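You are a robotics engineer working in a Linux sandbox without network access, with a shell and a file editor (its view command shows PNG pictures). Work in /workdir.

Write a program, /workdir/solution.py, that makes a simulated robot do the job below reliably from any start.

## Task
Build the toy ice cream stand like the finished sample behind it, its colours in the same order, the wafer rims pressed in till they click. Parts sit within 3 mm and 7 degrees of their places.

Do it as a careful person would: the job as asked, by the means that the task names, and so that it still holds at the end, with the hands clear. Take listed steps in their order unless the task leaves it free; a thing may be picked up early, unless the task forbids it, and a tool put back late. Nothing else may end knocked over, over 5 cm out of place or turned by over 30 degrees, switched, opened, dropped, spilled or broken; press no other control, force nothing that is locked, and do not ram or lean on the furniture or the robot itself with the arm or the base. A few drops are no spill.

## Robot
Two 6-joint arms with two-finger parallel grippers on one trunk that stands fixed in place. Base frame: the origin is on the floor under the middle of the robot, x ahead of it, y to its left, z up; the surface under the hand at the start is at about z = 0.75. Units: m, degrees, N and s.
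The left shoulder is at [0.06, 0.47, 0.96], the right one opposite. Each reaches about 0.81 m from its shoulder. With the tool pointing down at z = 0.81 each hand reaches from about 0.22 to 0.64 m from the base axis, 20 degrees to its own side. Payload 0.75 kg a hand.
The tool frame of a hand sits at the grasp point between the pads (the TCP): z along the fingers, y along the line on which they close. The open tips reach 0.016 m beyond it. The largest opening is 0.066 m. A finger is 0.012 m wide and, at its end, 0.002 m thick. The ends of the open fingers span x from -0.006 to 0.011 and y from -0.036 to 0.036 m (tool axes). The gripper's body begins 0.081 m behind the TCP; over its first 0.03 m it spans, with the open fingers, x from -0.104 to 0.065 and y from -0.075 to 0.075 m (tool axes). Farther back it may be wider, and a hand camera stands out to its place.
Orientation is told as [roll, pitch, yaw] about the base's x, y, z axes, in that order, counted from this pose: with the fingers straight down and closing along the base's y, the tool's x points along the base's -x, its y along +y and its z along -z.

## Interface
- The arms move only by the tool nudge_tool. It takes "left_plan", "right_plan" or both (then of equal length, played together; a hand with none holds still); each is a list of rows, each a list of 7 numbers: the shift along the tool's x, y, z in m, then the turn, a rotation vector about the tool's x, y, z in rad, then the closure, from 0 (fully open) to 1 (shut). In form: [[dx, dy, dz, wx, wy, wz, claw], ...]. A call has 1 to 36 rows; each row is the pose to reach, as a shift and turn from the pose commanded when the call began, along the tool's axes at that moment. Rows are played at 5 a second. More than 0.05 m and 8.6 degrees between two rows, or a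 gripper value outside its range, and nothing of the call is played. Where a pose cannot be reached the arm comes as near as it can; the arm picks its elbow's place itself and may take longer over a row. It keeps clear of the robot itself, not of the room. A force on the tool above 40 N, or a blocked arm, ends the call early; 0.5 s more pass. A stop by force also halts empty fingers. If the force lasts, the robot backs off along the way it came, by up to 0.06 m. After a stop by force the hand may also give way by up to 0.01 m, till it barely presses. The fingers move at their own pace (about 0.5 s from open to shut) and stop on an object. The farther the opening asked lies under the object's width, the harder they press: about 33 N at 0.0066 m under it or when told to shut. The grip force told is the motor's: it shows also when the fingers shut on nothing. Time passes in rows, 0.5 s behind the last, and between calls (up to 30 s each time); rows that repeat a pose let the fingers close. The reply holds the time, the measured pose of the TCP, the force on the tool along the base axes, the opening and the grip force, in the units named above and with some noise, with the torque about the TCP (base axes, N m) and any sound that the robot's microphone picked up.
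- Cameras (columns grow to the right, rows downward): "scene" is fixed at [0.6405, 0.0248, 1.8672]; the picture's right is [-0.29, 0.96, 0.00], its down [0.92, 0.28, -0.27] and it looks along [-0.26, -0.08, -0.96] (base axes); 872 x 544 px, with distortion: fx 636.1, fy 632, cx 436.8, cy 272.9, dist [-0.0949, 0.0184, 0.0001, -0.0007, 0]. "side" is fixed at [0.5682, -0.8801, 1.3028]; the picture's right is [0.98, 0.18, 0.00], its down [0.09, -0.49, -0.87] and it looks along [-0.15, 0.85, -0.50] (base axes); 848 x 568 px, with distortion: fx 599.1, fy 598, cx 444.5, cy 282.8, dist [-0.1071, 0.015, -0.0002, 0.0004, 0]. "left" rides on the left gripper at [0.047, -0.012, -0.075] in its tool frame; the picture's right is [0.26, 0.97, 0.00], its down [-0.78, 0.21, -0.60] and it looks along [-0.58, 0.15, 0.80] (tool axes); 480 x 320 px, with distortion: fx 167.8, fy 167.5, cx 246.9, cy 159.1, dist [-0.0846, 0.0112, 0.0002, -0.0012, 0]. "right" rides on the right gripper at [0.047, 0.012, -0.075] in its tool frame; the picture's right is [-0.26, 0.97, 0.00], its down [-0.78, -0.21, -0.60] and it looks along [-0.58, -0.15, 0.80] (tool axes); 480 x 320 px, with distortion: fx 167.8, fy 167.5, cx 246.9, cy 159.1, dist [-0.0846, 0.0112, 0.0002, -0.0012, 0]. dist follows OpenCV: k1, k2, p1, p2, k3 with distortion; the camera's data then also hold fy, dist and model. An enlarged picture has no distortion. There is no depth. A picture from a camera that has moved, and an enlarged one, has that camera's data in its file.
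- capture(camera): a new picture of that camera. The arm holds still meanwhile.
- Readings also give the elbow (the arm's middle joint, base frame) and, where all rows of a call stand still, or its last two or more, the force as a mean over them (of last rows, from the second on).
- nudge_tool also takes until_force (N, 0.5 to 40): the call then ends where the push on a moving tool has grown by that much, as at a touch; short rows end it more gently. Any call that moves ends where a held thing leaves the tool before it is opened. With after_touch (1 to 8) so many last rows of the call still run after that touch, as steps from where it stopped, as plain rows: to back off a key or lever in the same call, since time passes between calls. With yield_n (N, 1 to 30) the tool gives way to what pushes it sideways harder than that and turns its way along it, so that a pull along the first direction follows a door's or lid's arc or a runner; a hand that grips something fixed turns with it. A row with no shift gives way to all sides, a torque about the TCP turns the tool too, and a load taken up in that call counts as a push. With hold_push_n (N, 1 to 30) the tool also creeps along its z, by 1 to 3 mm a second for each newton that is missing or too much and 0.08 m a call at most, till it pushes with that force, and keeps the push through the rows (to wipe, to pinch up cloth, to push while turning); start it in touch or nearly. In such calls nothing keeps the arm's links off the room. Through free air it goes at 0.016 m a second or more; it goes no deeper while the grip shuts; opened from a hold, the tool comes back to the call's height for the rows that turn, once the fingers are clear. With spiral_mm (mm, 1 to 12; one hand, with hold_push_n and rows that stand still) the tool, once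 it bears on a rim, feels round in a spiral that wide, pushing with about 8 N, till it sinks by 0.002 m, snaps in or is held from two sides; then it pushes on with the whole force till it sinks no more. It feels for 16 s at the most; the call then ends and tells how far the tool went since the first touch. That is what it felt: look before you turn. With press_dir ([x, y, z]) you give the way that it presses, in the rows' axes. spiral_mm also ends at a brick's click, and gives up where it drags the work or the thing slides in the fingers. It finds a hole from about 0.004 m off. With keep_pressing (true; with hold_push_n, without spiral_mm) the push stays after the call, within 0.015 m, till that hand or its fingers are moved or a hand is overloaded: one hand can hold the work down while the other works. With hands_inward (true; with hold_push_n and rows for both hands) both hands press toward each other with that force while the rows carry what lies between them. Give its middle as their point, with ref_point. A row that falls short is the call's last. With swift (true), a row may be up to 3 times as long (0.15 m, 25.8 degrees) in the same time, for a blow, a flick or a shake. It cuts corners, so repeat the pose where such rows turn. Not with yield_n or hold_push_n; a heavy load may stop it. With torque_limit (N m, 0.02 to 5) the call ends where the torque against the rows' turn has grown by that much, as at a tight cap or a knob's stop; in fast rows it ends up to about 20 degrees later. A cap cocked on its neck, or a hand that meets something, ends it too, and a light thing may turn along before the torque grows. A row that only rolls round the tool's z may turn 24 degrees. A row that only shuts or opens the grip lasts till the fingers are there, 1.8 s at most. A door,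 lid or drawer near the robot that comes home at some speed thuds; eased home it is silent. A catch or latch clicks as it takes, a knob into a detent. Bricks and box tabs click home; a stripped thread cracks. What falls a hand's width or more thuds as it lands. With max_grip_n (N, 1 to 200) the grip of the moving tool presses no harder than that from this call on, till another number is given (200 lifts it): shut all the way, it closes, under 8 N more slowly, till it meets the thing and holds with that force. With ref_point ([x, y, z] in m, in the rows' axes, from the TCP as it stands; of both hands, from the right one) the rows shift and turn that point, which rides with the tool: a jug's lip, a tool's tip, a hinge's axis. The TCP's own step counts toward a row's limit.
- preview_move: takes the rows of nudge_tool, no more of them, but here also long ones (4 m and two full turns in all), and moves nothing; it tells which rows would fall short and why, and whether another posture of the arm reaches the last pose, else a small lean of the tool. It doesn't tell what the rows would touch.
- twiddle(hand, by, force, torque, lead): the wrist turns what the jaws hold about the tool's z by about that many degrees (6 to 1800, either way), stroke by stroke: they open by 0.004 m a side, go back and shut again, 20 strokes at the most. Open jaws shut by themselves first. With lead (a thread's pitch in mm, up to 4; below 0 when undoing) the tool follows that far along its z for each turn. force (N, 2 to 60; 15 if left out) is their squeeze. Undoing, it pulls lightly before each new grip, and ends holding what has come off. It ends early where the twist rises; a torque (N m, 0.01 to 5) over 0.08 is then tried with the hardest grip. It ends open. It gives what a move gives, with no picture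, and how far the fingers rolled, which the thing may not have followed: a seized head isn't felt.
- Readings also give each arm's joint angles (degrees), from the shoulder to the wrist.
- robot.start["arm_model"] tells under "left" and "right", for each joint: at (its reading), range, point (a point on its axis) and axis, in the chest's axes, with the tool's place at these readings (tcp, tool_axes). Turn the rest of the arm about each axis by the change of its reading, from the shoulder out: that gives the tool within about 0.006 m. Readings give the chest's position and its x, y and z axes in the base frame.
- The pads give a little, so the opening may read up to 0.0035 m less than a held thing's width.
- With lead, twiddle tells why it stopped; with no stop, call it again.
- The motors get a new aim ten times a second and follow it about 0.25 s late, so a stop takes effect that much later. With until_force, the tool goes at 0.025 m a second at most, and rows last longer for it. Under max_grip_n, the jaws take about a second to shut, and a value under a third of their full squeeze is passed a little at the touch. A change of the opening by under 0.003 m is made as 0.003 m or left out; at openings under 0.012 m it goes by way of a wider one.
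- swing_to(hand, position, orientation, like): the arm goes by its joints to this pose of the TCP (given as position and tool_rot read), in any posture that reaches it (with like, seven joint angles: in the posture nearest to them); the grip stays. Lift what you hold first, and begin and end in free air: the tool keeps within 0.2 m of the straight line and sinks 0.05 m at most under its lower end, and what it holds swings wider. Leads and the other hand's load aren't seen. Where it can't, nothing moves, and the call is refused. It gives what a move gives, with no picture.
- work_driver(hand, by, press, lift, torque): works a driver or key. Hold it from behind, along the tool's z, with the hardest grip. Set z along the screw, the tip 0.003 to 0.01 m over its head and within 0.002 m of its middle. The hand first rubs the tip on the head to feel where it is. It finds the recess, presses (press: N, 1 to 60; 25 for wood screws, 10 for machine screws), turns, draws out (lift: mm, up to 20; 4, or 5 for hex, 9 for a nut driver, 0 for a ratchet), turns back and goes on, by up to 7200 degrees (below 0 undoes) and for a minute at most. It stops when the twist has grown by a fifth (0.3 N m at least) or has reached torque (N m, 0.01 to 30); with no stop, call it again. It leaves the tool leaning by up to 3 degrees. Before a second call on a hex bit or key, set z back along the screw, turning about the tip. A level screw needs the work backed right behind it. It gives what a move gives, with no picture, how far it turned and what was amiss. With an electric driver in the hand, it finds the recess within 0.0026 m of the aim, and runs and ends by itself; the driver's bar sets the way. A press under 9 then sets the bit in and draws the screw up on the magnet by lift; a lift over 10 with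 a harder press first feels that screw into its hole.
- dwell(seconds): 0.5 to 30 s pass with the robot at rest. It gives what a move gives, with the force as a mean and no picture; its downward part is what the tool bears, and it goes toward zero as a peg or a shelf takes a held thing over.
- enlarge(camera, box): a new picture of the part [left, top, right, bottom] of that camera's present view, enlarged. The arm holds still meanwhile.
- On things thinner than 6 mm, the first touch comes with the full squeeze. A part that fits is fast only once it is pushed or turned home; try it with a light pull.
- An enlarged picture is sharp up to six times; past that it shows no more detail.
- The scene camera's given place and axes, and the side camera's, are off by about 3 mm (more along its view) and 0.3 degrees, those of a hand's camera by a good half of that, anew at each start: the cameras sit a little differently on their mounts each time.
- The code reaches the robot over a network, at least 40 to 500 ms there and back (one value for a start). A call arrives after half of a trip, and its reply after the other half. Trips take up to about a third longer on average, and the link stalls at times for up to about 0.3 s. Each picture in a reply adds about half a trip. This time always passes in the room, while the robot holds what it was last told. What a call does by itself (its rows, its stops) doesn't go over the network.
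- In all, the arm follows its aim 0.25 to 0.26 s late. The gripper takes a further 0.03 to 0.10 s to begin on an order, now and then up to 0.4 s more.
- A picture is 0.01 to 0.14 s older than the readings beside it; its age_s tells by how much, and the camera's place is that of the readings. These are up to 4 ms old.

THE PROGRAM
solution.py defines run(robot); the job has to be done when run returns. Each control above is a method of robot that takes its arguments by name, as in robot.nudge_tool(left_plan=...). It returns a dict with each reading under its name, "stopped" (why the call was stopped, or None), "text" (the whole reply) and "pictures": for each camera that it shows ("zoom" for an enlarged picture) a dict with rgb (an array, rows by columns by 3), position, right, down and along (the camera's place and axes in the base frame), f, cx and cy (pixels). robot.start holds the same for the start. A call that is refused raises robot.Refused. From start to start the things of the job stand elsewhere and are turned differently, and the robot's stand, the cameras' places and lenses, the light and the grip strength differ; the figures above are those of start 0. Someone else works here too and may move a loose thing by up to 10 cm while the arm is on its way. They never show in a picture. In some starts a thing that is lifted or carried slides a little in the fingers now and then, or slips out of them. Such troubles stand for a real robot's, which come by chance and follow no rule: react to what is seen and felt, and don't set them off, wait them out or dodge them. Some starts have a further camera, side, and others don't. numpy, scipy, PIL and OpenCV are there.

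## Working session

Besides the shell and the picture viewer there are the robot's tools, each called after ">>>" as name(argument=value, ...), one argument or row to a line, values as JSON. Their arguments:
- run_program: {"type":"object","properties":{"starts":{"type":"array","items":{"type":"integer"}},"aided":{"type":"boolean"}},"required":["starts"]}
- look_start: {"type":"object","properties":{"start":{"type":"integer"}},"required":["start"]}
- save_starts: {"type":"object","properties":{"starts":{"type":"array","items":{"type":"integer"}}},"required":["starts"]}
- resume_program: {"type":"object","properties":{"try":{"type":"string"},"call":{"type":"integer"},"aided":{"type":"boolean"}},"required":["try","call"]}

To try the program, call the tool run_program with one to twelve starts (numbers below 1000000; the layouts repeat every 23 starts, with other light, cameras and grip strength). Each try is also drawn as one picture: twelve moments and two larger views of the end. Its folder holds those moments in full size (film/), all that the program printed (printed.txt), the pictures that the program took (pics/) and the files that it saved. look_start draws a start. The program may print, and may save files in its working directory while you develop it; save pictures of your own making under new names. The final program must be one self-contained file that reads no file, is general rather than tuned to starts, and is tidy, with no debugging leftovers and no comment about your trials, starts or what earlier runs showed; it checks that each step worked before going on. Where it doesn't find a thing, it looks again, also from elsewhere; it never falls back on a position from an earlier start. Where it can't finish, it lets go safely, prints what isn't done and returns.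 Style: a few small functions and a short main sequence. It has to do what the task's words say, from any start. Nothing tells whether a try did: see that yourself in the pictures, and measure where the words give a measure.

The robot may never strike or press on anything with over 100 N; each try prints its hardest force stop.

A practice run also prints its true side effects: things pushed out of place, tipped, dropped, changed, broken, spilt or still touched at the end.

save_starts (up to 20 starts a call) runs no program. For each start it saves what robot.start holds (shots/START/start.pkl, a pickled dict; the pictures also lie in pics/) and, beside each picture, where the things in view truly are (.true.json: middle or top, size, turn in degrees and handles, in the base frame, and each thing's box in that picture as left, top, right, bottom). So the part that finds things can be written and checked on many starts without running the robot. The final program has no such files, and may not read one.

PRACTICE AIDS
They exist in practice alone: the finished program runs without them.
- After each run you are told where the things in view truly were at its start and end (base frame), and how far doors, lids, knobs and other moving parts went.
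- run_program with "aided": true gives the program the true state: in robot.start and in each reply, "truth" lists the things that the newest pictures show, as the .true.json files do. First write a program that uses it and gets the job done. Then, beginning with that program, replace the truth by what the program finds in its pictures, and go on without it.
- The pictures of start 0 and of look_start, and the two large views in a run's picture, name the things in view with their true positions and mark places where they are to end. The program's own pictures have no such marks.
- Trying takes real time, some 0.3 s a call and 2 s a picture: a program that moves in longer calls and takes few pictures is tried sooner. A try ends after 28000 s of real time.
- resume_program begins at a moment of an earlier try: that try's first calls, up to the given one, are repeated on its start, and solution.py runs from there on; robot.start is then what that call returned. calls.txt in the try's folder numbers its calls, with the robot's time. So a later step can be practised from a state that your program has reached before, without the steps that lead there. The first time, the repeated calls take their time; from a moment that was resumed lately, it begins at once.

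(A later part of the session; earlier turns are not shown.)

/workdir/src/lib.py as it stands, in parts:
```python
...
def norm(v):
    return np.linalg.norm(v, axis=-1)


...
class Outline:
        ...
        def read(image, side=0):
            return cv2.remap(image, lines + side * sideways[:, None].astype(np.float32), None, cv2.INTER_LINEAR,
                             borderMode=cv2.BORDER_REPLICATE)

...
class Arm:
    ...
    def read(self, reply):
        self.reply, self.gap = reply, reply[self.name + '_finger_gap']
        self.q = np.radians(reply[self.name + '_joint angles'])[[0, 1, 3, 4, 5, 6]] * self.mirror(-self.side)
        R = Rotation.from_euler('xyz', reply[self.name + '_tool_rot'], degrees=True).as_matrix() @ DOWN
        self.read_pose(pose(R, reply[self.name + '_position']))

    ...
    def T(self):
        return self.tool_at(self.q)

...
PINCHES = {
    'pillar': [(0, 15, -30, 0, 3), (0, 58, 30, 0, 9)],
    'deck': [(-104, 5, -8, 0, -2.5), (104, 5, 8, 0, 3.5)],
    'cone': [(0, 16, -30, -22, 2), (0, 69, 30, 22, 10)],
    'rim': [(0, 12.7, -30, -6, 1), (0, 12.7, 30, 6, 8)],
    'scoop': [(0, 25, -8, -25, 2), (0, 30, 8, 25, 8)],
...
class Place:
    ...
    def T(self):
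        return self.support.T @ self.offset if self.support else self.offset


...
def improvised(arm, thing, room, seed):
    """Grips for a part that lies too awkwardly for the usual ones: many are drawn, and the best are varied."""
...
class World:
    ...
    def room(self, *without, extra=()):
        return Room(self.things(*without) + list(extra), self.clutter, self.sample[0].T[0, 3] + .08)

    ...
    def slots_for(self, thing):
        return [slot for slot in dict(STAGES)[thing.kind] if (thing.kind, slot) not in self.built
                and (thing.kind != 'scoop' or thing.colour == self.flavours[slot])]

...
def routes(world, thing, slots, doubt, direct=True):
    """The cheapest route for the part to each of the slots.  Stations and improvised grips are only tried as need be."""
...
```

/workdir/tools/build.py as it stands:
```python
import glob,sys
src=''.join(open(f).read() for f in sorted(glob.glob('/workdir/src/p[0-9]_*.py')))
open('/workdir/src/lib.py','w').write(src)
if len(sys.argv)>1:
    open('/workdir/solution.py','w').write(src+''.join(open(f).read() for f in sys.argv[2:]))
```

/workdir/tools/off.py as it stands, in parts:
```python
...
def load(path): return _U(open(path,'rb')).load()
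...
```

```bash
cd /workdir && ls runs/035_start12 | grep -v '^case' | tr '\n' ' ' | cut -c1-3000; echo; cat /tmp/t.py; cat tools/off.py; cat tools/t_odd.py
```

```text
calls.txt d0064_survey.jpg d0070_refit_scoop.jpg d0074_survey.jpg d0079_refit_cone.jpg d0081_refit_cone.jpg d0086_hand_cone.jpg d0090_hand_cone.jpg d0094_hand_cone.jpg d0100_refit_cone.jpg d0101_survey.jpg d0107_refit_pillar.jpg d0109_refit_pillar.jpg d0114_hand_pillar.jpg d0119_hand_pillar.jpg d0119_refit_base.jpg d0127_hand_pillar.jpg d0127_refit_base.jpg d0134_refit_base.jpg d0134_refit_pillar.jpg d0136_survey.jpg d0142_refit_pillar.jpg d0144_refit_pillar.jpg d0149_hand_pillar.jpg d0154_hand_pillar.jpg d0154_refit_base.jpg d0164_hand_pillar.jpg d0164_refit_base.jpg d0170_refit_base.jpg d0170_refit_pillar.jpg d0172_survey.jpg d0176_refit_cone.jpg d0178_refit_cone.jpg d0187_hand_cone.jpg d0189_hand_cone.jpg d0192_hand_cone.jpg d0199_refit_cone.jpg d0201_survey.jpg d0207_refit_deck.jpg d0209_refit_deck.jpg d0214_hand_deck.jpg d0218_hand_deck.jpg d0218_refit_base.jpg d0220_hand_deck.jpg d0220_refit_base.jpg d0225_hand_deck.jpg d0225_refit_base.jpg d0231_refit_base.jpg d0231_refit_deck.jpg d0233_survey.jpg d0238_refit_cone.jpg d0240_refit_cone.jpg d0245_hand_cone.jpg d0251_hand_cone.jpg d0258_hand_cone.jpg d0264_refit_cone.jpg d0266_survey.jpg d0270_refit_cone.jpg d0272_refit_cone.jpg d0278_hand_cone.jpg d0282_hand_cone.jpg d0282_refit_deck.jpg d0289_hand_cone.jpg d0289_refit_deck.jpg d0295_refit_cone.jpg d0295_refit_deck.jpg d0297_survey.jpg d0302_refit_cone.jpg d0305_refit_cone.jpg d0310_hand_cone.jpg d0315_hand_cone.jpg d0315_refit_deck.jpg d0322_hand_cone.jpg d0322_refit_deck.jpg d0328_refit_cone.jpg d0328_refit_deck.jpg d0330_survey.jpg d0334_refit_cone.jpg d0337_refit_cone.jpg d0342_hand_cone.jpg d0347_hand_cone.jpg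 d0347_refit_deck.jpg d0354_hand_cone.jpg d0354_refit_deck.jpg d0360_refit_cone.jpg d0360_refit_deck.jpg d0362_survey.jpg d0366_refit_rim.jpg d0368_refit_rim.jpg d0374_hand_rim.jpg d0379_hand_rim.jpg d0379_refit_deck.jpg d0382_hand_rim.jpg d0382_refit_deck.jpg d0389_refit_deck.jpg d0389_refit_rim.jpg d0391_survey.jpg d0394_refit_deck.jpg d0409_survey.jpg d0413_refit_deck.jpg d0418_survey.jpg d0422_refit_rim.jpg d0424_refit_rim.jpg d0429_hand_rim.jpg d0434_hand_rim.jpg d0434_refit_deck.jpg d0441_hand_rim.jpg d0441_refit_deck.jpg d0447_refit_deck.jpg d0447_refit_rim.jpg d0449_survey.jpg d0452_refit_deck.jpg d0467_survey.jpg d0472_refit_rim.jpg d0474_refit_rim.jpg d0480_hand_rim.jpg d0485_hand_rim.jpg d0485_refit_deck.jpg d0488_hand_rim.jpg d0488_refit_deck.jpg d0495_refit_deck.jpg d0495_refit_rim.jpg d0497_survey.jpg d0500_refit_deck.jpg d0512_survey.jpg d0516_refit_scoop.jpg d0518_refit_scoop.jpg d0527_hand_scoop.jpg d0531_hand_scoop.jpg d0531_refit_deck.jpg d0535_hand_scoop.jpg d0535_refit_deck.jpg d0542_refit_deck.jpg d0542_refit_scoop.jpg d0544_survey.jpg d0549_refit_scoop.jpg d0551_refit_scoop.jpg d0557_hand_scoop.jpg d0562_hand_scoop.jpg d0562_refit_deck.jpg d0569_hand_scoop.jpg d0569_refit_deck.jpg d0576_refit_deck.jpg d0576_refit_scoop.jpg d0578_survey.jpg d0618_survey.jpg d0658_survey.jpg film film.png label0409.pkl log.txt 

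exec(open('/workdir/tools/off.py').read())
import time
for r in ('034_start9','034_start10'):
    w=load(sorted(glob.glob(f'/workdir/runs/{r}/survey*.pkl'))[-1])[0]
    print(r,[(t.kind,(t.middle*1000).round().tolist(),round(tilt_of(t.T)/DEG)) for t in w.loose],len(w.clutter))
    t=[t for t in w.loose if t.kind=='scoop'][0]; room=w.room(t); print('axis',t.T[:3,2]*100)
    print('easiest',easiest_pick(w.arms,t,room),'slots',w.slots_for(t),w.open_places())
    st=w.stations(t); print(len(st),'stations',sorted({round(tilt_of(p.T)/DEG) for p in st}))
    for a in w.arms:
        g=improvised(a,t,room,0); print(a.name,len(g),[np.round(x.figures) for x in g[:2]])
    print([c for c,_ in routes(w,t,w.slots_for(t),0)])
    print('goal alone',easiest_pick(w.arms,t.at(w.place('scoop',0).T),room))
"""offline helpers: exec lib+hooks, load states and pictures of a run"""
import sys,glob,json,os,re
import numpy as np,cv2
os.system('python /workdir/tools/build.py')
exec(open('/workdir/src/lib.py').read()); 
_src=open('/workdir/dev/hooks.py').read()
import pickle
np.set_printoptions(precision=1,suppress=True,linewidth=200)
class _S: pass
SPY=_S()
class _U(pickle.Unpickler):
    def persistent_load(s,p): return SPY if p[0]=='spy' else globals()[p[1]] if p[0]=='cls' else SHAPES[p[1]]
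def _vs(s,d): s.__dict__.update(d); s.rgb=s.rgb.astype(np.float32)
View.__setstate__=_vs
def load(path): return _U(open(path,'rb')).load()
def pics(run):
    calls=[int(l.split()[0]) for l in open(run+'/calls.txt') if l.split()[-1] in('capture','enlarge')]
    fs=sorted(glob.glob(run+'/pics/*.png'),key=lambda f:int(os.path.basename(f).split('_')[0]))[4:]
    fs=[f for f in fs if not os.path.basename(f).startswith('000')]
    return dict(zip(calls,fs))
def picture(f):
    d=json.load(open(f[:-3]+'json')); d['rgb']=cv2.imread(f)[...,::-1]; return d
exec(open('/workdir/tools/t_plan.py').read().split("def one")[0])
def one(a):
    n,kind,tilt,heading,spot=a; w=make(n); thing=[t for t in w.loose if t.kind==kind][0]; w.loose=[t for t in w.loose if t is thing or t.kind in('rack','board')]
    for t in w.finished(before=kind):
        w.built[t.kind,len(w.built)+5]=t
    thing.T=resting(kind,rz(heading*DEG)@rx(tilt*DEG),np.array(spot)); out=[]; t0=time.time()
    for i in range(5):
        c,m=min(routes(w,thing,w.slots_for(thing)[:1],0),key=lambda f:f[0])
        if not m: out.append('STUCK'); break
        _,arm,grip,T,place=m; thing.T=place.rest.T
        out.append('%s%s h%.0f tool%.0f>%s%.0f[%.0f]'%(arm.name[0],'' if grip.usual else 'I',grip.figures[1],180-tilt_of(T)/DEG,place.support.kind if place.support else 't',tilt_of(place.T)/DEG,c))
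        if place.support is w.base: break
    return f'{a} {time.time()-t0:.0f}s '+' '.join(out)
if __name__=='__main__':
    from multiprocessing import Pool
    jobs=[(0,k,t,h,s) for k,t in (('rim',180),('pillar',90)) for h,s in ((20,(.33,.15)),(140,(.6,-.12)),(250,(.35,-.2)))]
    for x in Pool(2).imap(one,jobs): print(x,flush=True)
```

```bash
cd /workdir && ls runs/035_start12/*.pkl | grep -v case | xargs -n1 basename | tr '\n' ' '; python - <<'E'
import cv2
a=cv2.imread('/workdir/runs/035_start12/d0064_survey.jpg'); b=cv2.imread('/workdir/runs/035_start12/d0658_survey.jpg')
import numpy as np
cv2.imwrite('/workdir/v/a.png',np.vstack([a,b]))
E
```

```text
label0409.pkl pick0064.pkl pick0074.pkl pick0101.pkl pick0136.pkl pick0172.pkl pick0201.pkl pick0233.pkl pick0266.pkl pick0297.pkl pick0330.pkl pick0362.pkl pick0418.pkl pick0467.pkl pick0512.pkl pick0544.pkl press0391.pkl press0449.pkl press0497.pkl put0086.pkl put0114.pkl put0149.pkl put0187.pkl put0214.pkl put0245.pkl put0278.pkl put0310.pkl put0342.pkl put0374.pkl put0429.pkl put0480.pkl put0527.pkl put0557.pkl survey0063.pkl survey0072.pkl survey0100.pkl survey0134.pkl survey0170.pkl survey0199.pkl survey0231.pkl survey0264.pkl survey0295.pkl survey0328.pkl survey0360.pkl survey0389.pkl survey0407.pkl survey0416.pkl survey0447.pkl survey0465.pkl survey0495.pkl survey0510.pkl survey0542.pkl survey0576.pkl survey0578.pkl survey0618.pkl 
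```

View /workdir/v/a.png

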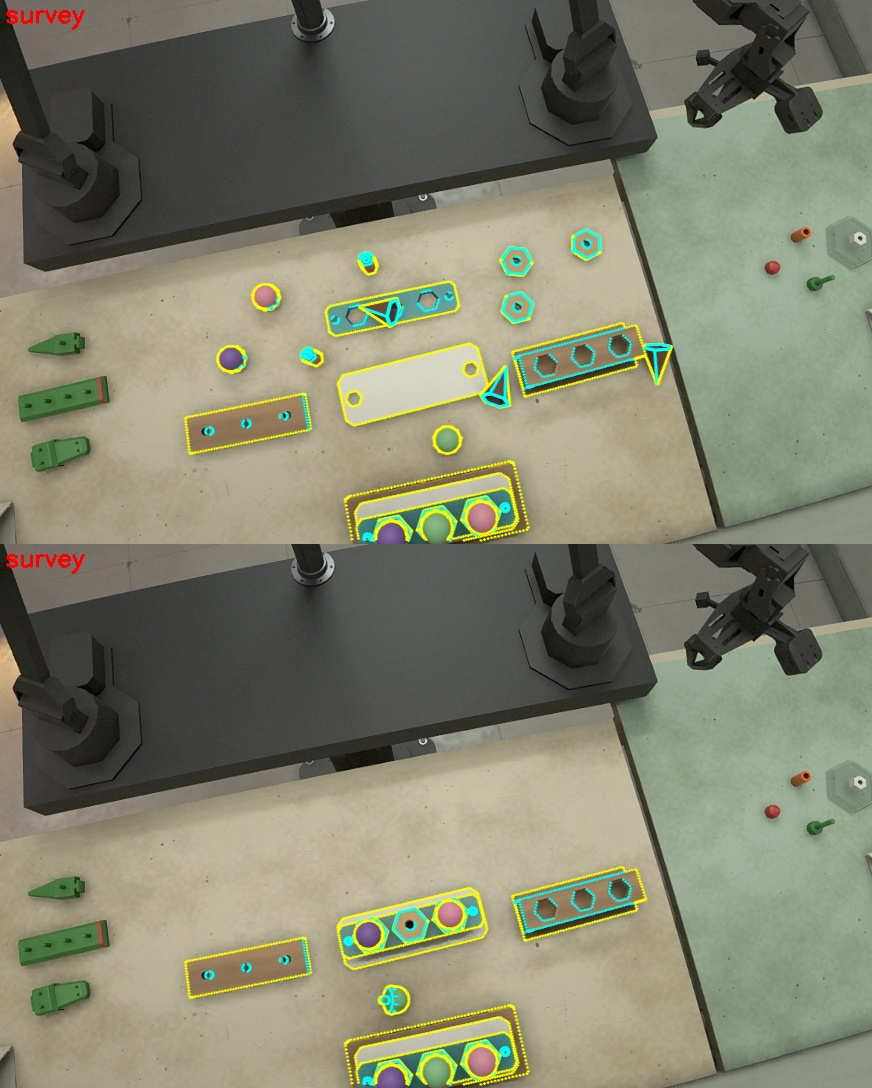

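```bash
cd /workdir && grep -h -A4 "not where it was" runs/0[23]*_start*/log.txt | grep -E "not where|survey new" | cut -c1-170 | head -50; echo; grep -l "not where it was" runs/0[23]*_start*/log.txt; ls -d runs/0[23]*_start* | wc -l; cat tools/t_plan.py
```

```text
Trying again: the deck is not where it was
   #141 survey new: [('deck', [282.0, -84.0, 755.0], 0)] missing []
Trying again: the base is not where it was
   #167 survey new: [('deck', [446.0, 15.0, 756.0], 0)] missing []
   #204 survey new: [] missing []
Trying again: the base is not where it was
Trying again: the base is not where it was
   #210 survey new: [('deck', [506.0, 34.0, 755.0], 0)] missing []
Trying again: the base is not where it was
   #280 survey new: [('deck', [289.0, -50.0, 755.0], 0)] missing []
Trying again: the pillar is not where it was
   #337 survey new: [('pillar', [511.0, 152.0, 790.0], 0)] missing []
Trying again: the pillar is not where it was
   #351 survey new: [('pillar', [511.0, 152.0, 790.0], 0)] missing []
Trying again: the pillar is not where it was
   #360 survey new: [('pillar', [511.0, 152.0, 790.0], 0)] missing []
Trying again: the pillar is not where it was
   #369 survey new: [('pillar', [511.0, 152.0, 790.0], 0)] missing []
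Trying again: the base is not where it was
Trying again: the pillar is not where it was
   #182 survey new: [('pillar', [373.0, -444.0, 789.0], 0)] missing []
Trying again: the pillar is not where it was
   #957 survey new: [('pillar', [291.0, -243.0, 790.0], 0)] missing []
Trying again: the rim is not where it was
   #479 survey new: [('rim', [367.0, 310.0, 759.0], 0)] missing []
Trying again: the pillar is not where it was
   #127 survey new: [('pillar', [259.0, -51.0, 790.0], 0)] missing []
Trying again: the rim is not where it was
   #324 survey new: [('rim', [478.0, 211.0, 759.0], 0)] missing []
Trying again: the cone is not where it was
   #284 survey new: [('cone', [285.0, 504.0, 760.0], 72)] missing []
Trying again: the scoop is not where it was
   #528 survey new: [('scoop', [205.0, -191.0, 776.0], 0)] missing []
Trying again: the scoop is not where it was
   #486 survey new: [('scoop', [393.0, -257.0, 775.0], 54)] missing []
Trying again: the scoop is not where it was
   #74 survey new: [('scoop', [643.0, -4.0, 774.0], 117)] missing []
Trying again: the pillar is not where it was
   #140 survey new: [('pillar', [269.0, 12.0, 790.0], 0)] missing []

runs/022_start0/log.txt
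runs/022_start6/log.txt
runs/023_start0/log.txt
runs/023_start1/log.txt
runs/023_start2/log.txt
runs/024_start13/log.txt
runs/030_start20/log.txt
runs/031_start2/log.txt
runs/031_start7/log.txt
runs/034_start10/log.txt
runs/035_start12/log.txt
runs/035_start14/log.txt
49
exec(open('/workdir/tools/off.py').read())
import time
class R0:
    start=pickle.load(open('/workdir/shots/0/start.pkl','rb'))
def make(n):
    sample,base,loose,errors,flavours,clutter=pickle.load(open(f'/workdir/v/begin{n}.pkl','rb'))
    w=World(R0); w.sample=[Thing(*k) for k in sample]; w.base=Thing(*base); w.loose=[Thing(*k) for k in loose]; w.flavours=flavours; w.clutter=clutter
    for a,e in zip(w.arms,errors): a.errors=e; a.q=PARK*a.mirror(a.side)
    return w
def lean_of(G): return np.arctan2(-G[:2,2]@(rz(np.pi/2)@G[:3,1])[:2],-G[2,2])/DEG
def one(n):
    t0=time.time(); w=make(n%23); out=[]; worst=0
    if n>=23:
        rng=np.random.default_rng(n)
        for t in [w.loose[i] for i in rng.choice(len(w.loose),3,replace=False)]:
            if t.kind in GRIPS and not any(lies_over(t,o) or lies_over(o,t) for o in w.things(t)):
                for _ in range(30):
                    a=rng.uniform(0,7); T=shift(*(rng.uniform(.05,.1)*np.array([np.cos(a),np.sin(a),0])))@t.T
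                    if w.room(t).clearance(t.shape.solids,T[None])>.01 and .26<T[0,3]<.68: t.T=T; break
    for i in range(30):
        if not w.open_places(): break
        m=next(filter(None,moves(w,0)),None)
        if not m: out.append('STUCK %s %s'%(w.open_places(),[(t.middle*1000).round() for t in w.loose if t.kind==w.open_places()[0][0]])); break
        thing,arm,grip,T,place=m; room=w.room(thing)
        c1=cheapest(arm,T[None],thing.kind,grip.opening,room)[0]
        arm.load,arm.hold=thing.at(inv(grip.G)),grip; p=best_release(arm,[place],room); arm.load=None
        c2=cheapest(arm,(p.T@grip.G)[None],thing.kind,grip.opening,room)[0]
        thing.T=p.T if place.rest is place else place.rest.T; built=place.support is w.base and w.take_on(thing)
        s=thing.kind[:2]+arm.name[0].upper()+('' if built else '>'+(place.support.kind[:2] if place.support else 't' if place.rest is place else 'TIP'))
        if grip.cost>=3 or max(c1,c2)>7: s+='(%s%.0f %.0f/%.0f)'%('w' if grip.usual else 'I',grip.figures[0] or grip.width*1000,c1,c2)
        out.append(s)
    return f'{n}: {len(out)} {time.time()-t0:.0f}s '+' '.join(out)
if __name__=='__main__':
    from multiprocessing import Pool
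    for x in Pool(2).imap(one,[int(a) for a in sys.argv[1:]] or range(23)): print(x,flush=True)
```

```bash
cd /workdir && export OMP_NUM_THREADS=1 OPENBLAS_NUM_THREADS=1 && cat > /tmp/t.py <<'E'
exec(open('/workdir/tools/off.py').read())
import time
w=load('/workdir/runs/035_start12/pick0074.pkl')[0]
t=[t for t in w.loose if t.kind=='scoop' and t.colour=='green'][0]; room=w.room(t); print('axis',t.T[:3,2]*100,t.middle*1000,[norm((t.middle-a.shoulder)[:2]) for a in w.arms])
for sk in (25,50):
  PINCHES['scoop']=[(0,25,-8,-sk,2),(0,30,8,sk,8)]
  for a in w.arms:
    g=improvised(a,t,room,0); print(sk,a.name,len(g),[np.round(x.figures) for x in g[:2]])
  print([c for c,_ in routes(w,t,w.slots_for(t),0,False)])
E
python /tmp/t.py
```

```text
axis [ 18.2  87.4 -45.1] [642.8  -4.2 774.1] [np.float64(0.751377793541844), np.float64(0.746051895329705)]
25 left 0 []
25 right 0 []
[inf]
50 left 0 []
50 right 0 []
[inf]
```

```bash
cd /workdir && python tools/build.py x dev/hooks.py && wc -l solution.py
```

```text
2031 solution.py
```

>>> run_program(
  starts=[9,10,17,18,19],
  aided=true,
)

```text
start 9: the program ran to its end; ended at 1124 s after 545 calls; force stops 0; side effects: none; picture: runs/036_start9/film.png
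truly, at the start (base frame, m): stand base middle [0.517, -0.07, 0.758], turned -90.0 degrees; cone deck middle [0.364, -0.043, 0.755], turned 70.0 degrees; stand pillar middle [0.62, -0.206, 0.79], turned -125.0 degrees; stand pillar middle [0.465, -0.299, 0.79], turned 45.0 degrees; wafer cone middle [0.404, 0.251, 0.762], turned -150.0 degrees; ice cream scoop middle [0.694, -0.569, 0.774], turned 12.0 degrees; wafer cone middle [0.297, 0.199, 0.767], turned 10.0 degrees; ice cream scoop middle [0.602, -0.27, 0.773], turned 64.0 degrees; wafer cone middle [0.49, 0.093, 0.762], turned -106.0 degrees; ice cream scoop middle [0.369, -0.329, 0.776], turned -64.0 degrees; wafer rim middle [0.404, 0.36, 0.758], turned -176.0 degrees; wafer rim middle [0.332, 0.248, 0.758], turned -71.0 degrees; wafer rim middle [0.353, 0.164, 0.758], turned -55.0 degrees; peg board middle [0.593, -0.364, 0.759], turned -62.0 degrees; wooden cone stand middle [0.537, 0.25, 0.783], turned -90.0 degrees; approved sample middle [0.752, -0.05, 0.846], turned -90.0 degrees
truly, at the end (base frame, m): stand base middle [0.513, -0.074, 0.758], turned -89.0 degrees; cone deck middle [0.514, -0.073, 0.823], turned 90.0 degrees; stand pillar middle [0.513, 0.034, 0.794], turned -149.0 degrees; stand pillar middle [0.514, -0.182, 0.794], turned 151.0 degrees; wafer cone middle [0.515, -0.141, 0.811], turned -90.0 degrees; ice cream scoop middle [0.513, -0.005, 0.867], turned -27.0 degrees; wafer cone middle [0.514, -0.073, 0.811], turned -90.0 degrees; ice cream scoop middle [0.513, -0.073, 0.867], turned 25.0 degrees; wafer cone middle [0.513, -0.005, 0.811], turned 90.0 degrees; ice cream scoop middle [0.514, -0.142, 0.867], turned -96.0 degrees; wafer rim middle [0.513, -0.005, 0.846], turned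 90.0 degrees; wafer rim middle [0.514, -0.073, 0.846], turned -30.0 degrees; wafer rim middle [0.515, -0.141, 0.846], turned -30.0 degrees; crocodile tail middle [0.324, -0.7, 0.77], turned -94.0 degrees; crocodile back middle [0.427, -0.69, 0.768], turned -88.0 degrees; wheel axle middle [0.307, -0.89, 0.772], turned -86.0 degrees
Trying again: the cone cannot be put in its place the way it is held
The stand is built.
END calls 545 clock 1120.8 cpu 150

start 10: the program ran to its end; ended at 1074 s after 560 calls; force stops 0; side effects: none; picture: runs/036_start10/film.png
truly, at the start (base frame, m): stand base middle [0.507, -0.05, 0.758], turned -90.0 degrees; cone deck middle [0.632, -0.152, 0.755], turned 92.0 degrees; stand pillar middle [0.368, -0.399, 0.79], turned -32.0 degrees; stand pillar middle [0.391, -0.014, 0.79], turned 123.0 degrees; wafer cone middle [0.637, 0.045, 0.762], turned 53.0 degrees; ice cream scoop middle [0.567, -0.551, 0.776], turned -153.0 degrees; wafer cone middle [0.429, 0.019, 0.762], turned -138.0 degrees; ice cream scoop middle [0.451, -0.334, 0.776], turned 78.0 degrees; wafer cone middle [0.357, 0.38, 0.762], turned 132.0 degrees; ice cream scoop middle [0.335, -0.112, 0.776], turned -112.0 degrees; wafer rim middle [0.433, 0.349, 0.758], turned -104.0 degrees; wafer rim middle [0.318, 0.167, 0.758], turned -174.0 degrees; wafer rim middle [0.406, 0.181, 0.758], turned -63.0 degrees; peg board middle [0.537, -0.35, 0.759], turned -90.0 degrees; wooden cone stand middle [0.537, 0.25, 0.783], turned -90.0 degrees
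truly, at the end (base frame, m): stand base middle [0.508, -0.051, 0.758], turned -90.0 degrees; cone deck middle [0.509, -0.051, 0.823], turned 89.0 degrees; stand pillar middle [0.508, -0.159, 0.794], turned -30.0 degrees; stand pillar middle [0.509, 0.058, 0.794], turned -150.0 degrees; wafer cone middle [0.509, 0.017, 0.811], turned 89.0 degrees; ice cream scoop middle [0.509, 0.017, 0.867], turned 2.0 degrees; wafer cone middle [0.508, -0.119, 0.811], turned 149.0 degrees; ice cream scoop middle [0.509, -0.051, 0.867], turned -68.0 degrees; wafer cone middle [0.509, -0.051, 0.811], turned 29.0 degrees; ice cream scoop middle [0.508, -0.119, 0.866], turned -163.0 degrees; wafer rim middle [0.509, -0.051, 0.846], turned -151.0 degrees; wafer rim middle [0.508, -0.119, 0.846], turned -151.0 degrees; wafer rim middle [0.509, 0.017, 0.846], turned -150.0 degrees; crocodile tail middle [0.324, -0.7, 0.77], turned -94.0 degrees; crocodile back middle [0.427, -0.69, 0.768], turned -88.0 degrees; end cap middle [0.458, 0.685, 0.76], turned -90.0 degrees
The stand is built.
END calls 560 clock 1071.5 cpu 135

start 17: the program ran to its end; ended at 857 s after 546 calls; force stops 0; side effects: none; picture: runs/036_start17/film.png
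truly, at the start (base frame, m): stand base middle [0.51, -0.023, 0.758], turned -92.0 degrees; cone deck middle [0.383, -0.024, 0.755], turned -92.0 degrees; stand pillar middle [0.306, 0.067, 0.79], turned -24.0 degrees; stand pillar middle [0.37, -0.262, 0.79], turned -77.0 degrees; wafer cone middle [0.433, 0.06, 0.762], turned -161.0 degrees; ice cream scoop middle [0.667, -0.45, 0.776], turned 30.0 degrees; wafer cone middle [0.34, 0.267, 0.762], turned 168.0 degrees; ice cream scoop middle [0.636, -0.253, 0.776], turned -166.0 degrees; wafer cone middle [0.334, -0.078, 0.768], turned -137.0 degrees; ice cream scoop middle [0.618, -0.356, 0.776], turned -145.0 degrees; wafer rim middle [0.446, 0.344, 0.758], turned -94.0 degrees; wafer rim middle [0.442, 0.258, 0.758], turned -100.0 degrees; wafer rim middle [0.337, 0.171, 0.758], turned -90.0 degrees; peg board middle [0.537, -0.35, 0.759], turned -90.0 degrees; wooden cone stand middle [0.537, 0.25, 0.783], turned -90.0 degrees
truly, at the end (base frame, m): stand base middle [0.507, -0.022, 0.758], turned -93.0 degrees; cone deck middle [0.508, -0.022, 0.823], turned -93.0 degrees; stand pillar middle [0.513, 0.086, 0.794], turned -153.0 degrees; stand pillar middle [0.502, -0.13, 0.794], turned 87.0 degrees; wafer cone middle [0.505, -0.09, 0.811], turned -153.0 degrees; ice cream scoop middle [0.512, 0.045, 0.867], turned 13.0 degrees; wafer cone middle [0.508, -0.022, 0.811], turned 147.0 degrees; ice cream scoop middle [0.509, -0.022, 0.867], turned -138.0 degrees; wafer cone middle [0.512, 0.045, 0.811], turned 87.0 degrees; ice cream scoop middle [0.505, -0.091, 0.867], turned -121.0 degrees; wafer rim middle [0.512, 0.045, 0.846], turned -153.0 degrees; wafer rim middle [0.508, -0.022, 0.846], turned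 -155.0 degrees; wafer rim middle [0.505, -0.09, 0.846], turned -93.0 degrees; crocodile tail middle [0.324, -0.7, 0.77], turned -94.0 degrees; crocodile back middle [0.427, -0.69, 0.768], turned -88.0 degrees; end cap middle [0.458, 0.685, 0.76], turned -90.0 degrees
The stand is built.
END calls 546 clock 855.9 cpu 136

start 18: the program ran to its end; ended at 1031 s after 609 calls; force stops 0; side effects: none; picture: runs/036_start18/film.png
truly, at the start (base frame, m): stand base middle [0.507, 0.05, 0.758], turned -90.0 degrees; cone deck middle [0.321, 0.117, 0.755], turned 101.0 degrees; stand pillar middle [0.47, -0.297, 0.79], turned -108.0 degrees; stand pillar middle [0.356, -0.076, 0.79], turned -128.0 degrees; wafer cone middle [0.51, 0.241, 0.762], turned 36.0 degrees; ice cream scoop middle [0.544, -0.142, 0.781], turned 30.0 degrees; wafer cone middle [0.651, 0.338, 0.762], turned 125.0 degrees; ice cream scoop middle [0.642, 0.011, 0.776], turned 110.0 degrees; wafer cone middle [0.353, 0.535, 0.762], turned -174.0 degrees; ice cream scoop middle [0.433, -0.211, 0.776], turned 68.0 degrees; wafer rim middle [0.349, 0.451, 0.758], turned -113.0 degrees; wafer rim middle [0.407, 0.365, 0.758], turned -86.0 degrees; wafer rim middle [0.457, 0.263, 0.758], turned -72.0 degrees; peg board middle [0.56, -0.215, 0.759], turned -77.0 degrees; wooden cone stand middle [0.564, 0.364, 0.783], turned -82.0 degrees
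truly, at the end (base frame, m): stand base middle [0.506, 0.048, 0.758], turned -91.0 degrees; cone deck middle [0.507, 0.048, 0.823], turned -91.0 degrees; stand pillar middle [0.505, -0.06, 0.794], turned 149.0 degrees; stand pillar middle [0.508, 0.156, 0.794], turned -151.0 degrees; wafer cone middle [0.507, 0.048, 0.811], turned 29.0 degrees; ice cream scoop middle [0.508, 0.116, 0.867], turned -44.0 degrees; wafer cone middle [0.506, -0.02, 0.811], turned 149.0 degrees; ice cream scoop middle [0.507, 0.049, 0.867], turned -128.0 degrees; wafer cone middle [0.508, 0.116, 0.811], turned 29.0 degrees; ice cream scoop middle [0.507, -0.02, 0.866], turned -57.0 degrees; wafer rim middle [0.506, -0.02, 0.846], turned -31.0 degrees; wafer rim middle [0.508, 0.116, 0.846], turned 149.0 degrees; wafer rim middle [0.507, 0.048, 0.846], turned -31.0 degrees; crocodile tail middle [0.324, -0.6, 0.77], turned -94.0 degrees; crocodile back middle [0.427, -0.59, 0.768], turned -88.0 degrees; wheel axle middle [0.307, -0.79, 0.772], turned -86.0 degrees
Trying again: the rim is not where it was
The stand is built.
END calls 609 clock 1029.7 cpu 186

start 19: the program ran to its end; ended at 1106 s after 543 calls; force stops 0; side effects: none; picture: runs/036_start19/film.png
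truly, at the start (base frame, m): stand base middle [0.533, -0.01, 0.758], turned -93.0 degrees; cone deck middle [0.373, -0.014, 0.755], turned -78.0 degrees; stand pillar middle [0.43, -0.249, 0.79], turned -102.0 degrees; stand pillar middle [0.335, -0.187, 0.79], turned -90.0 degrees; wafer cone middle [0.637, 0.331, 0.762], turned -29.0 degrees; ice cream scoop middle [0.419, -0.366, 0.776], turned 59.0 degrees; wafer cone middle [0.366, 0.204, 0.762], turned 114.0 degrees; ice cream scoop middle [0.417, -0.452, 0.776], turned -128.0 degrees; wafer cone middle [0.598, -0.106, 0.762], turned -17.0 degrees; ice cream scoop middle [0.613, -0.198, 0.776], turned 177.0 degrees; wafer rim middle [0.384, 0.348, 0.758], turned 6.0 degrees; wafer rim middle [0.376, 0.254, 0.758], turned -76.0 degrees; wafer rim middle [0.39, 0.169, 0.758], turned -61.0 degrees; wooden cone stand middle [0.576, 0.253, 0.783], turned -63.0 degrees; peg board middle [0.537, -0.35, 0.759], turned -90.0 degrees
truly, at the end (base frame, m): stand base middle [0.532, -0.013, 0.758], turned -93.0 degrees; cone deck middle [0.533, -0.013, 0.823], turned -93.0 degrees; stand pillar middle [0.527, -0.121, 0.794], turned -93.0 degrees; stand pillar middle [0.538, 0.095, 0.794], turned 27.0 degrees; wafer cone middle [0.533, -0.013, 0.811], turned 147.0 degrees; ice cream scoop middle [0.419, -0.366, 0.776], turned 59.0 degrees; wafer cone middle [0.536, 0.055, 0.811], turned -153.0 degrees; ice cream scoop middle [0.417, -0.452, 0.776], turned -128.0 degrees; wafer cone middle [0.509, -0.102, 0.84], turned 91.0 degrees; ice cream scoop middle [0.613, -0.198, 0.776], turned 177.0 degrees; wafer rim middle [0.291, 0.352, 0.758], turned -30.0 degrees; wafer rim middle [0.376, 0.254, 0.758], turned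 -76.0 degrees; wafer rim middle [0.39, 0.169, 0.758], turned -62.0 degrees; crocodile tail middle [0.324, -0.7, 0.77], turned -94.0 degrees; crocodile back middle [0.427, -0.69, 0.768], turned -88.0 degrees; end cap middle [0.458, 0.685, 0.76], turned -90.0 degrees
Trying again: the cone is not where it was
Trying again: the cone is not where it was
Trying again: the cone is not where it was
Trying again: the cone is not where it was
Trying again: the cone is not where it was
Trying again: the cone is not where it was
Trying again: the cone is not where it was
Not done: cone 3, rim 1, rim 2, rim 3, scoop 1, scoop 2, scoop 3, click of rim 1, click of rim 2, click of rim 3
END calls 543 clock 1105.7 cpu 140
```

```bash
cd /workdir; grep -n -E "PICK|PUT|Trying|survey new|TRUE" runs/036_start19/log.txt | cut -c1-200 | sed -n 1,80p
```

```text
2:   #64 survey new: [] missing []
3:      TRUE base [0.533, -0.01, 0.758] -93.0
4:#64 t=125 cpu=69 PICK cone brown [ 600.2 -111.4  761.4] tilt 72 right IMPROV [  0.   69.   -9.7  -9.1   9.6 -64.8] w 50.0 tool 17 q [29.8 58.4 50.3  4.7 52.5 90.8]
9:#79 PUT None [ 290.  -487.8  750.8]
18:   #94 survey new: [] missing []
19:      TRUE base [0.533, -0.01, 0.758] -93.0
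20:#94 t=235 cpu=72 PICK pillar red [ 336.4 -192.1  790. ] tilt 0 left usual [ 0 48  0  0  9 40] w 23.8 tool 40 q [ -60.8   64.4   40.8  -32.1   41.  -137.7]
25:#107 PUT base [539.4  92.2 753.8]
42:   #129 survey new: [] missing []
43:      TRUE base [0.533, -0.011, 0.758] -93.0 pi(-108,-1,44;-1,0)
44:#129 t=303 cpu=76 PICK pillar red [ 431.7 -254.2  790.1] tilt 0 right usual [  0  48   0   0   9 -10] w 23.8 tool 10 q [ 26.7  25.3 107.3  14.2  40.  -60.4]
49:#141 PUT base [ 529.8 -124.2  753.8]
68:   #161 survey new: [] missing []
69:      TRUE base [0.532, -0.012, 0.758] -93.0 pi(108,-0,44;1,0) pi(-107,0,44;-1,0)
70:#161 t=355 cpu=79 PICK deck teal [374.6 -19.4 755. ] tilt 0 right usual [ 0  5  0  0 -1 30] w 55.8 tool 30 q [45.5 43.4 87.1 43.5 37.4 93.2]
75:#173 PUT base [533.3 -17.2 817.8]
92:   #194 survey new: [] missing []
93:      TRUE base [0.532, -0.012, 0.758] -93.0 de(0,0,73;0,0) pi(108,-0,44;1,0) pi(-107,0,44;-1,0)
94:#194 t=409 cpu=83 PICK cone brown [367.8 198.7 761.6] tilt 71 left usual [ 0 69 30  0 10 30] w 54.0 tool 41 q [ -64.    31.4  116.7   54.7   49.8 -137.1]
99:#207 PUT base [537.1  50.3 775.8]
116:   #226 survey new: [] missing []
117:      TRUE base [0.532, -0.012, 0.758] -93.0 de(1,0,73;0,0) pi(108,-0,44;1,0) pi(-107,0,44;-1,0) co(-67,0,61;0,0)
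118:#226 t=466 cpu=86 PICK cone brown [639.1 325.9 761.1] tilt 72 left usual [  0  69  30   0  10 -40] w 54.0 tool 32 q [  2.3  61.6  49.  -38.3  72.  -78.2]
123:#238 PUT base [533.9 -18.1 775.9]
135:Trying again: the cone does not sit in its place
137:   #254 survey new: [] missing []
138:      TRUE base [0.532, -0.012, 0.758] -93.0 de(0,0,73;0,0) pi(108,-0,44;1,0) pi(-108,0,44;0,0) co(0,0,61;0,0) co(-68,0,61;0,0)
139:#254 t=519 cpu=90 PICK cone brown [ 290.9 -456.8  760.6] tilt 72 right usual [ 0 69 30  0 10 30] w 54.0 tool 42 q [ 37.6  25.4 132.5 -33.7  56.3 160.4]
144:#266 PUT base [531.3 -85.2 775.9]
160:   #284 survey new: [] missing []
161:      TRUE base [0.532, -0.012, 0.758] -93.0 de(-0,1,73;0,0) pi(108,-0,44;1,0) pi(-108,0,44;0,0) co(-0,1,61;0,0) co(-68,0,61;0,0) co(65,22,90;-23,72)
162:#284 t=580 cpu=93 PICK cone brown [531.8 -14.9 812.6] tilt 1 right usual [  0  69   0   0  10 -40] w 47.5 tool 41 q [ 34.5  52.5  55.1  43.7  50.3 -72.7]
169:   #295 survey new: [] missing []
170:      TRUE base [0.532, -0.012, 0.758] -93.0 de(-0,1,73;0,0) pi(108,-0,44;1,0) pi(-108,0,44;0,0) co(-0,1,61;0,0) co(-68,0,61;0,0) co(65,22,90;-23,72)
171:#295 t=605 cpu=96 PICK rim tan [386.  342.5 758.5] tilt 0 left usual [ 0.  12.7  0.   0.   8.  40. ] w 50.9 tool 40 q [  2.3  34.4 113.3 -47.1  59.6 -35.1]
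173:Trying again: the rim is not where it was
177:   #307 survey new: [('rim', [467.0, 374.0, 759.0], 0)] missing []
178:      TRUE base [0.532, -0.012, 0.758] -93.0 de(-0,1,73;0,0) pi(108,-0,44;1,0) pi(-108,0,44;0,0) co(-0,1,61;0,0) co(-68,0,61;0,0) co(65,22,90;-23,72)
179:#307 t=620 cpu=100 PICK rim tan [467.4 374.1 758.5] tilt 0 left usual [ 0.  12.7  0.   0.   5.  40. ] w 50.9 tool 40 q [  4.7  46.6  85.4 -36.5  76.8 -38.6]
184:#318 PUT base [530.9 -84.8 837. ]
224:Trying again: the rim does not go in
234:   #381 survey new: [('cone', [499.0, -110.0, 769.0], 72), ('rim', [293.0, 346.0, 759.0], 0)] missing []
235:      TRUE base [0.532, -0.013, 0.758] -93.0 de(-0,1,73;0,0) pi(108,1,44;0,0) pi(-108,0,44;0,0) co(-0,1,61;0,0) co(-68,0,61;0,0) co(90,-18,90;4,72)
236:#381 t=760 cpu=110 PICK cone brown [ 498.8 -110.2  769.1] tilt 72 right usual [  0  69   0   0  10 -40] w 47.5 tool 40 q [  51.7   39.    97.6  -61.9   33.7 -122.1]
238:Trying again: the cone is not where it was
241:   #394 survey new: [('cone', [499.0, -110.0, 769.0], 72)] missing []
242:      TRUE base [0.532, -0.013, 0.758] -93.0 de(-0,1,73;0,0) pi(108,1,44;0,0) pi(-108,0,44;0,0) co(-0,1,61;0,0) co(-68,0,61;0,0) co(90,-18,90;4,72)
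243:#394 t=793 cpu=112 PICK cone brown [ 498.8 -110.2  769.1] tilt 72 right usual [ 0 69  0  0 10 30] w 47.5 tool 47 q [ 51.5  38.  104.5 -88.4  29.   83.1]
245:Trying again: the cone is not where it was
248:   #404 survey new: [('cone', [499.0, -110.0, 769.0], 72)] missing []
249:      TRUE base [0.532, -0.013, 0.758] -93.0 de(-0,1,73;0,0) pi(108,1,44;0,0) pi(-108,0,44;0,0) co(-0,1,61;0,0) co(-68,0,61;0,0) co(90,-18,90;4,72)
250:#404 t=814 cpu=115 PICK cone brown [ 498.8 -110.2  769.1] tilt 72 right usual [ 0 69  0  0 10 30] w 47.5 tool 47 q [ 51.5  38.  104.4 -88.4  29.1  83. ]
252:Trying again: the cone is not where it was
255:   #415 survey new: [('cone', [499.0, -110.0, 768.0], 72)] missing []
256:      TRUE base [0.532, -0.013, 0.758] -93.0 de(-0,1,73;0,0) pi(108,1,44;0,0) pi(-108,0,44;0,0) co(-0,1,61;0,0) co(-68,0,61;0,0) co(90,-18,90;4,72)
257:#415 t=835 cpu=117 PICK cone brown [ 498.6 -110.3  768.2] tilt 72 right usual [ 0 69  0  0 10 50] w 47.5 tool 34 q [ 51.6  42.5  86.7 -43.3  44.7  39.7]
259:Trying again: the cone is not where it was
262:   #426 survey new: [('cone', [499.0, -110.0, 769.0], 72)] missing []
263:      TRUE base [0.532, -0.013, 0.758] -93.0 de(-0,1,73;0,0) pi(108,1,44;0,0) pi(-108,0,44;0,0) co(-0,1,61;0,0) co(-68,0,61;0,0) co(90,-18,90;4,72)
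264:#426 t=857 cpu=119 PICK cone brown [ 498.8 -110.2  769. ] tilt 72 right usual [  0  69   0   0  10 -50] w 47.5 tool 34 q [  51.6   41.9   88.1  -43.8   44.1 -139.6]
272:Trying again: the fingers did not get the cone
275:   #451 survey new: [('cone', [499.0, -110.0, 768.0], 72)] missing []
276:      TRUE base [0.532, -0.013, 0.758] -93.0 de(-0,1,73;0,0) pi(108,1,44;0,0) pi(-108,0,44;0,0) co(-0,1,61;0,0) co(-68,0,61;0,0) co(90,-18,90;4,72)
277:#451 t=903 cpu=123 PICK cone brown [ 498.7 -110.3  768.3] tilt 72 right usual [  0  69   0   0  10 -60] w 47.5 tool 30 q [  51.1   46.5   76.9  -33.    57.  -150. ]
280:Trying again: the cone is not where it was
283:   #466 survey new: [('cone', [499.0, -110.0, 769.0], 72)] missing []
284:      TRUE base [0.532, -0.013, 0.758] -93.0 de(-0,1,73;0,0) pi(108,1,44;0,0) pi(-108,0,44;0,0) co(-0,1,61;0,0) co(-68,0,61;0,0) co(90,-18,90;4,72)
285:#466 t=937 cpu=126 PICK cone brown [ 498.8 -110.2  769.1] tilt 72 right usual [  0  69   0   0  10 -30] w 47.5 tool 47 q [ 51.4  37.9 105.5 -90.1  28.9 -95. ]
287:Trying again: the cone is not where it was
290:   #478 survey new: [('cone', [499.0, -110.0, 769.0], 72)] missing []
291:      TRUE base [0.532, -0.013, 0.758] -93.0 de(-0,1,73;0,0) pi(108,1,44;0,0) pi(-108,0,44;0,0) co(-0,1,61;0,0) co(-68,0,61;0,0) co(90,-18,90;4,72)
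292:#478 t=966 cpu=128 PICK cone brown [ 498.8 -110.2  769.1] tilt 72 right usual [ 0 69  0  0 10 50] w 47.5 tool 34 q [ 51.5  42.4  86.7 -43.   44.6  39.3]
294:Trying again: the cone is not where it was
297:   #489 survey new: [('cone', [499.0, -110.0, 769.0], 72)] missing []
298:      TRUE base [0.532, -0.013, 0.758] -93.0 de(-0,1,73;0,0) pi(108,1,44;0,0) pi(-108,0,44;0,0) co(-0,1,61;0,0) co(-68,0,61;0,0) co(90,-18,90;4,72)
299:#489 t=987 cpu=130 PICK cone brown [ 498.8 -110.2  768.9] tilt 72 right usual [ 0 69  0  0 10 20] w 47.5 tool 55 q [  50.7   38.5  110.8 -118.7   32.1  111.9]
301:Trying again: the cone is not where it was
304:   #501 survey new: [('cone', [499.0, -110.0, 769.0], 72)] missing []
305:      TRUE base [0.532, -0.013, 0.758] -93.0 de(-0,1,73;0,0) pi(108,1,44;0,0) pi(-108,0,44;0,0) co(-0,1,61;0,0) co(-68,0,61;0,0) co(90,-18,90;4,72)
306:#501 t=1011 cpu=133 PICK cone brown [ 498.7 -110.3  768.6] tilt 72 right usual [ 0 69  0  0 10 40] w 47.5 tool 40 q [ 51.8  39.4  96.4 -60.9  34.3  56.7]
```

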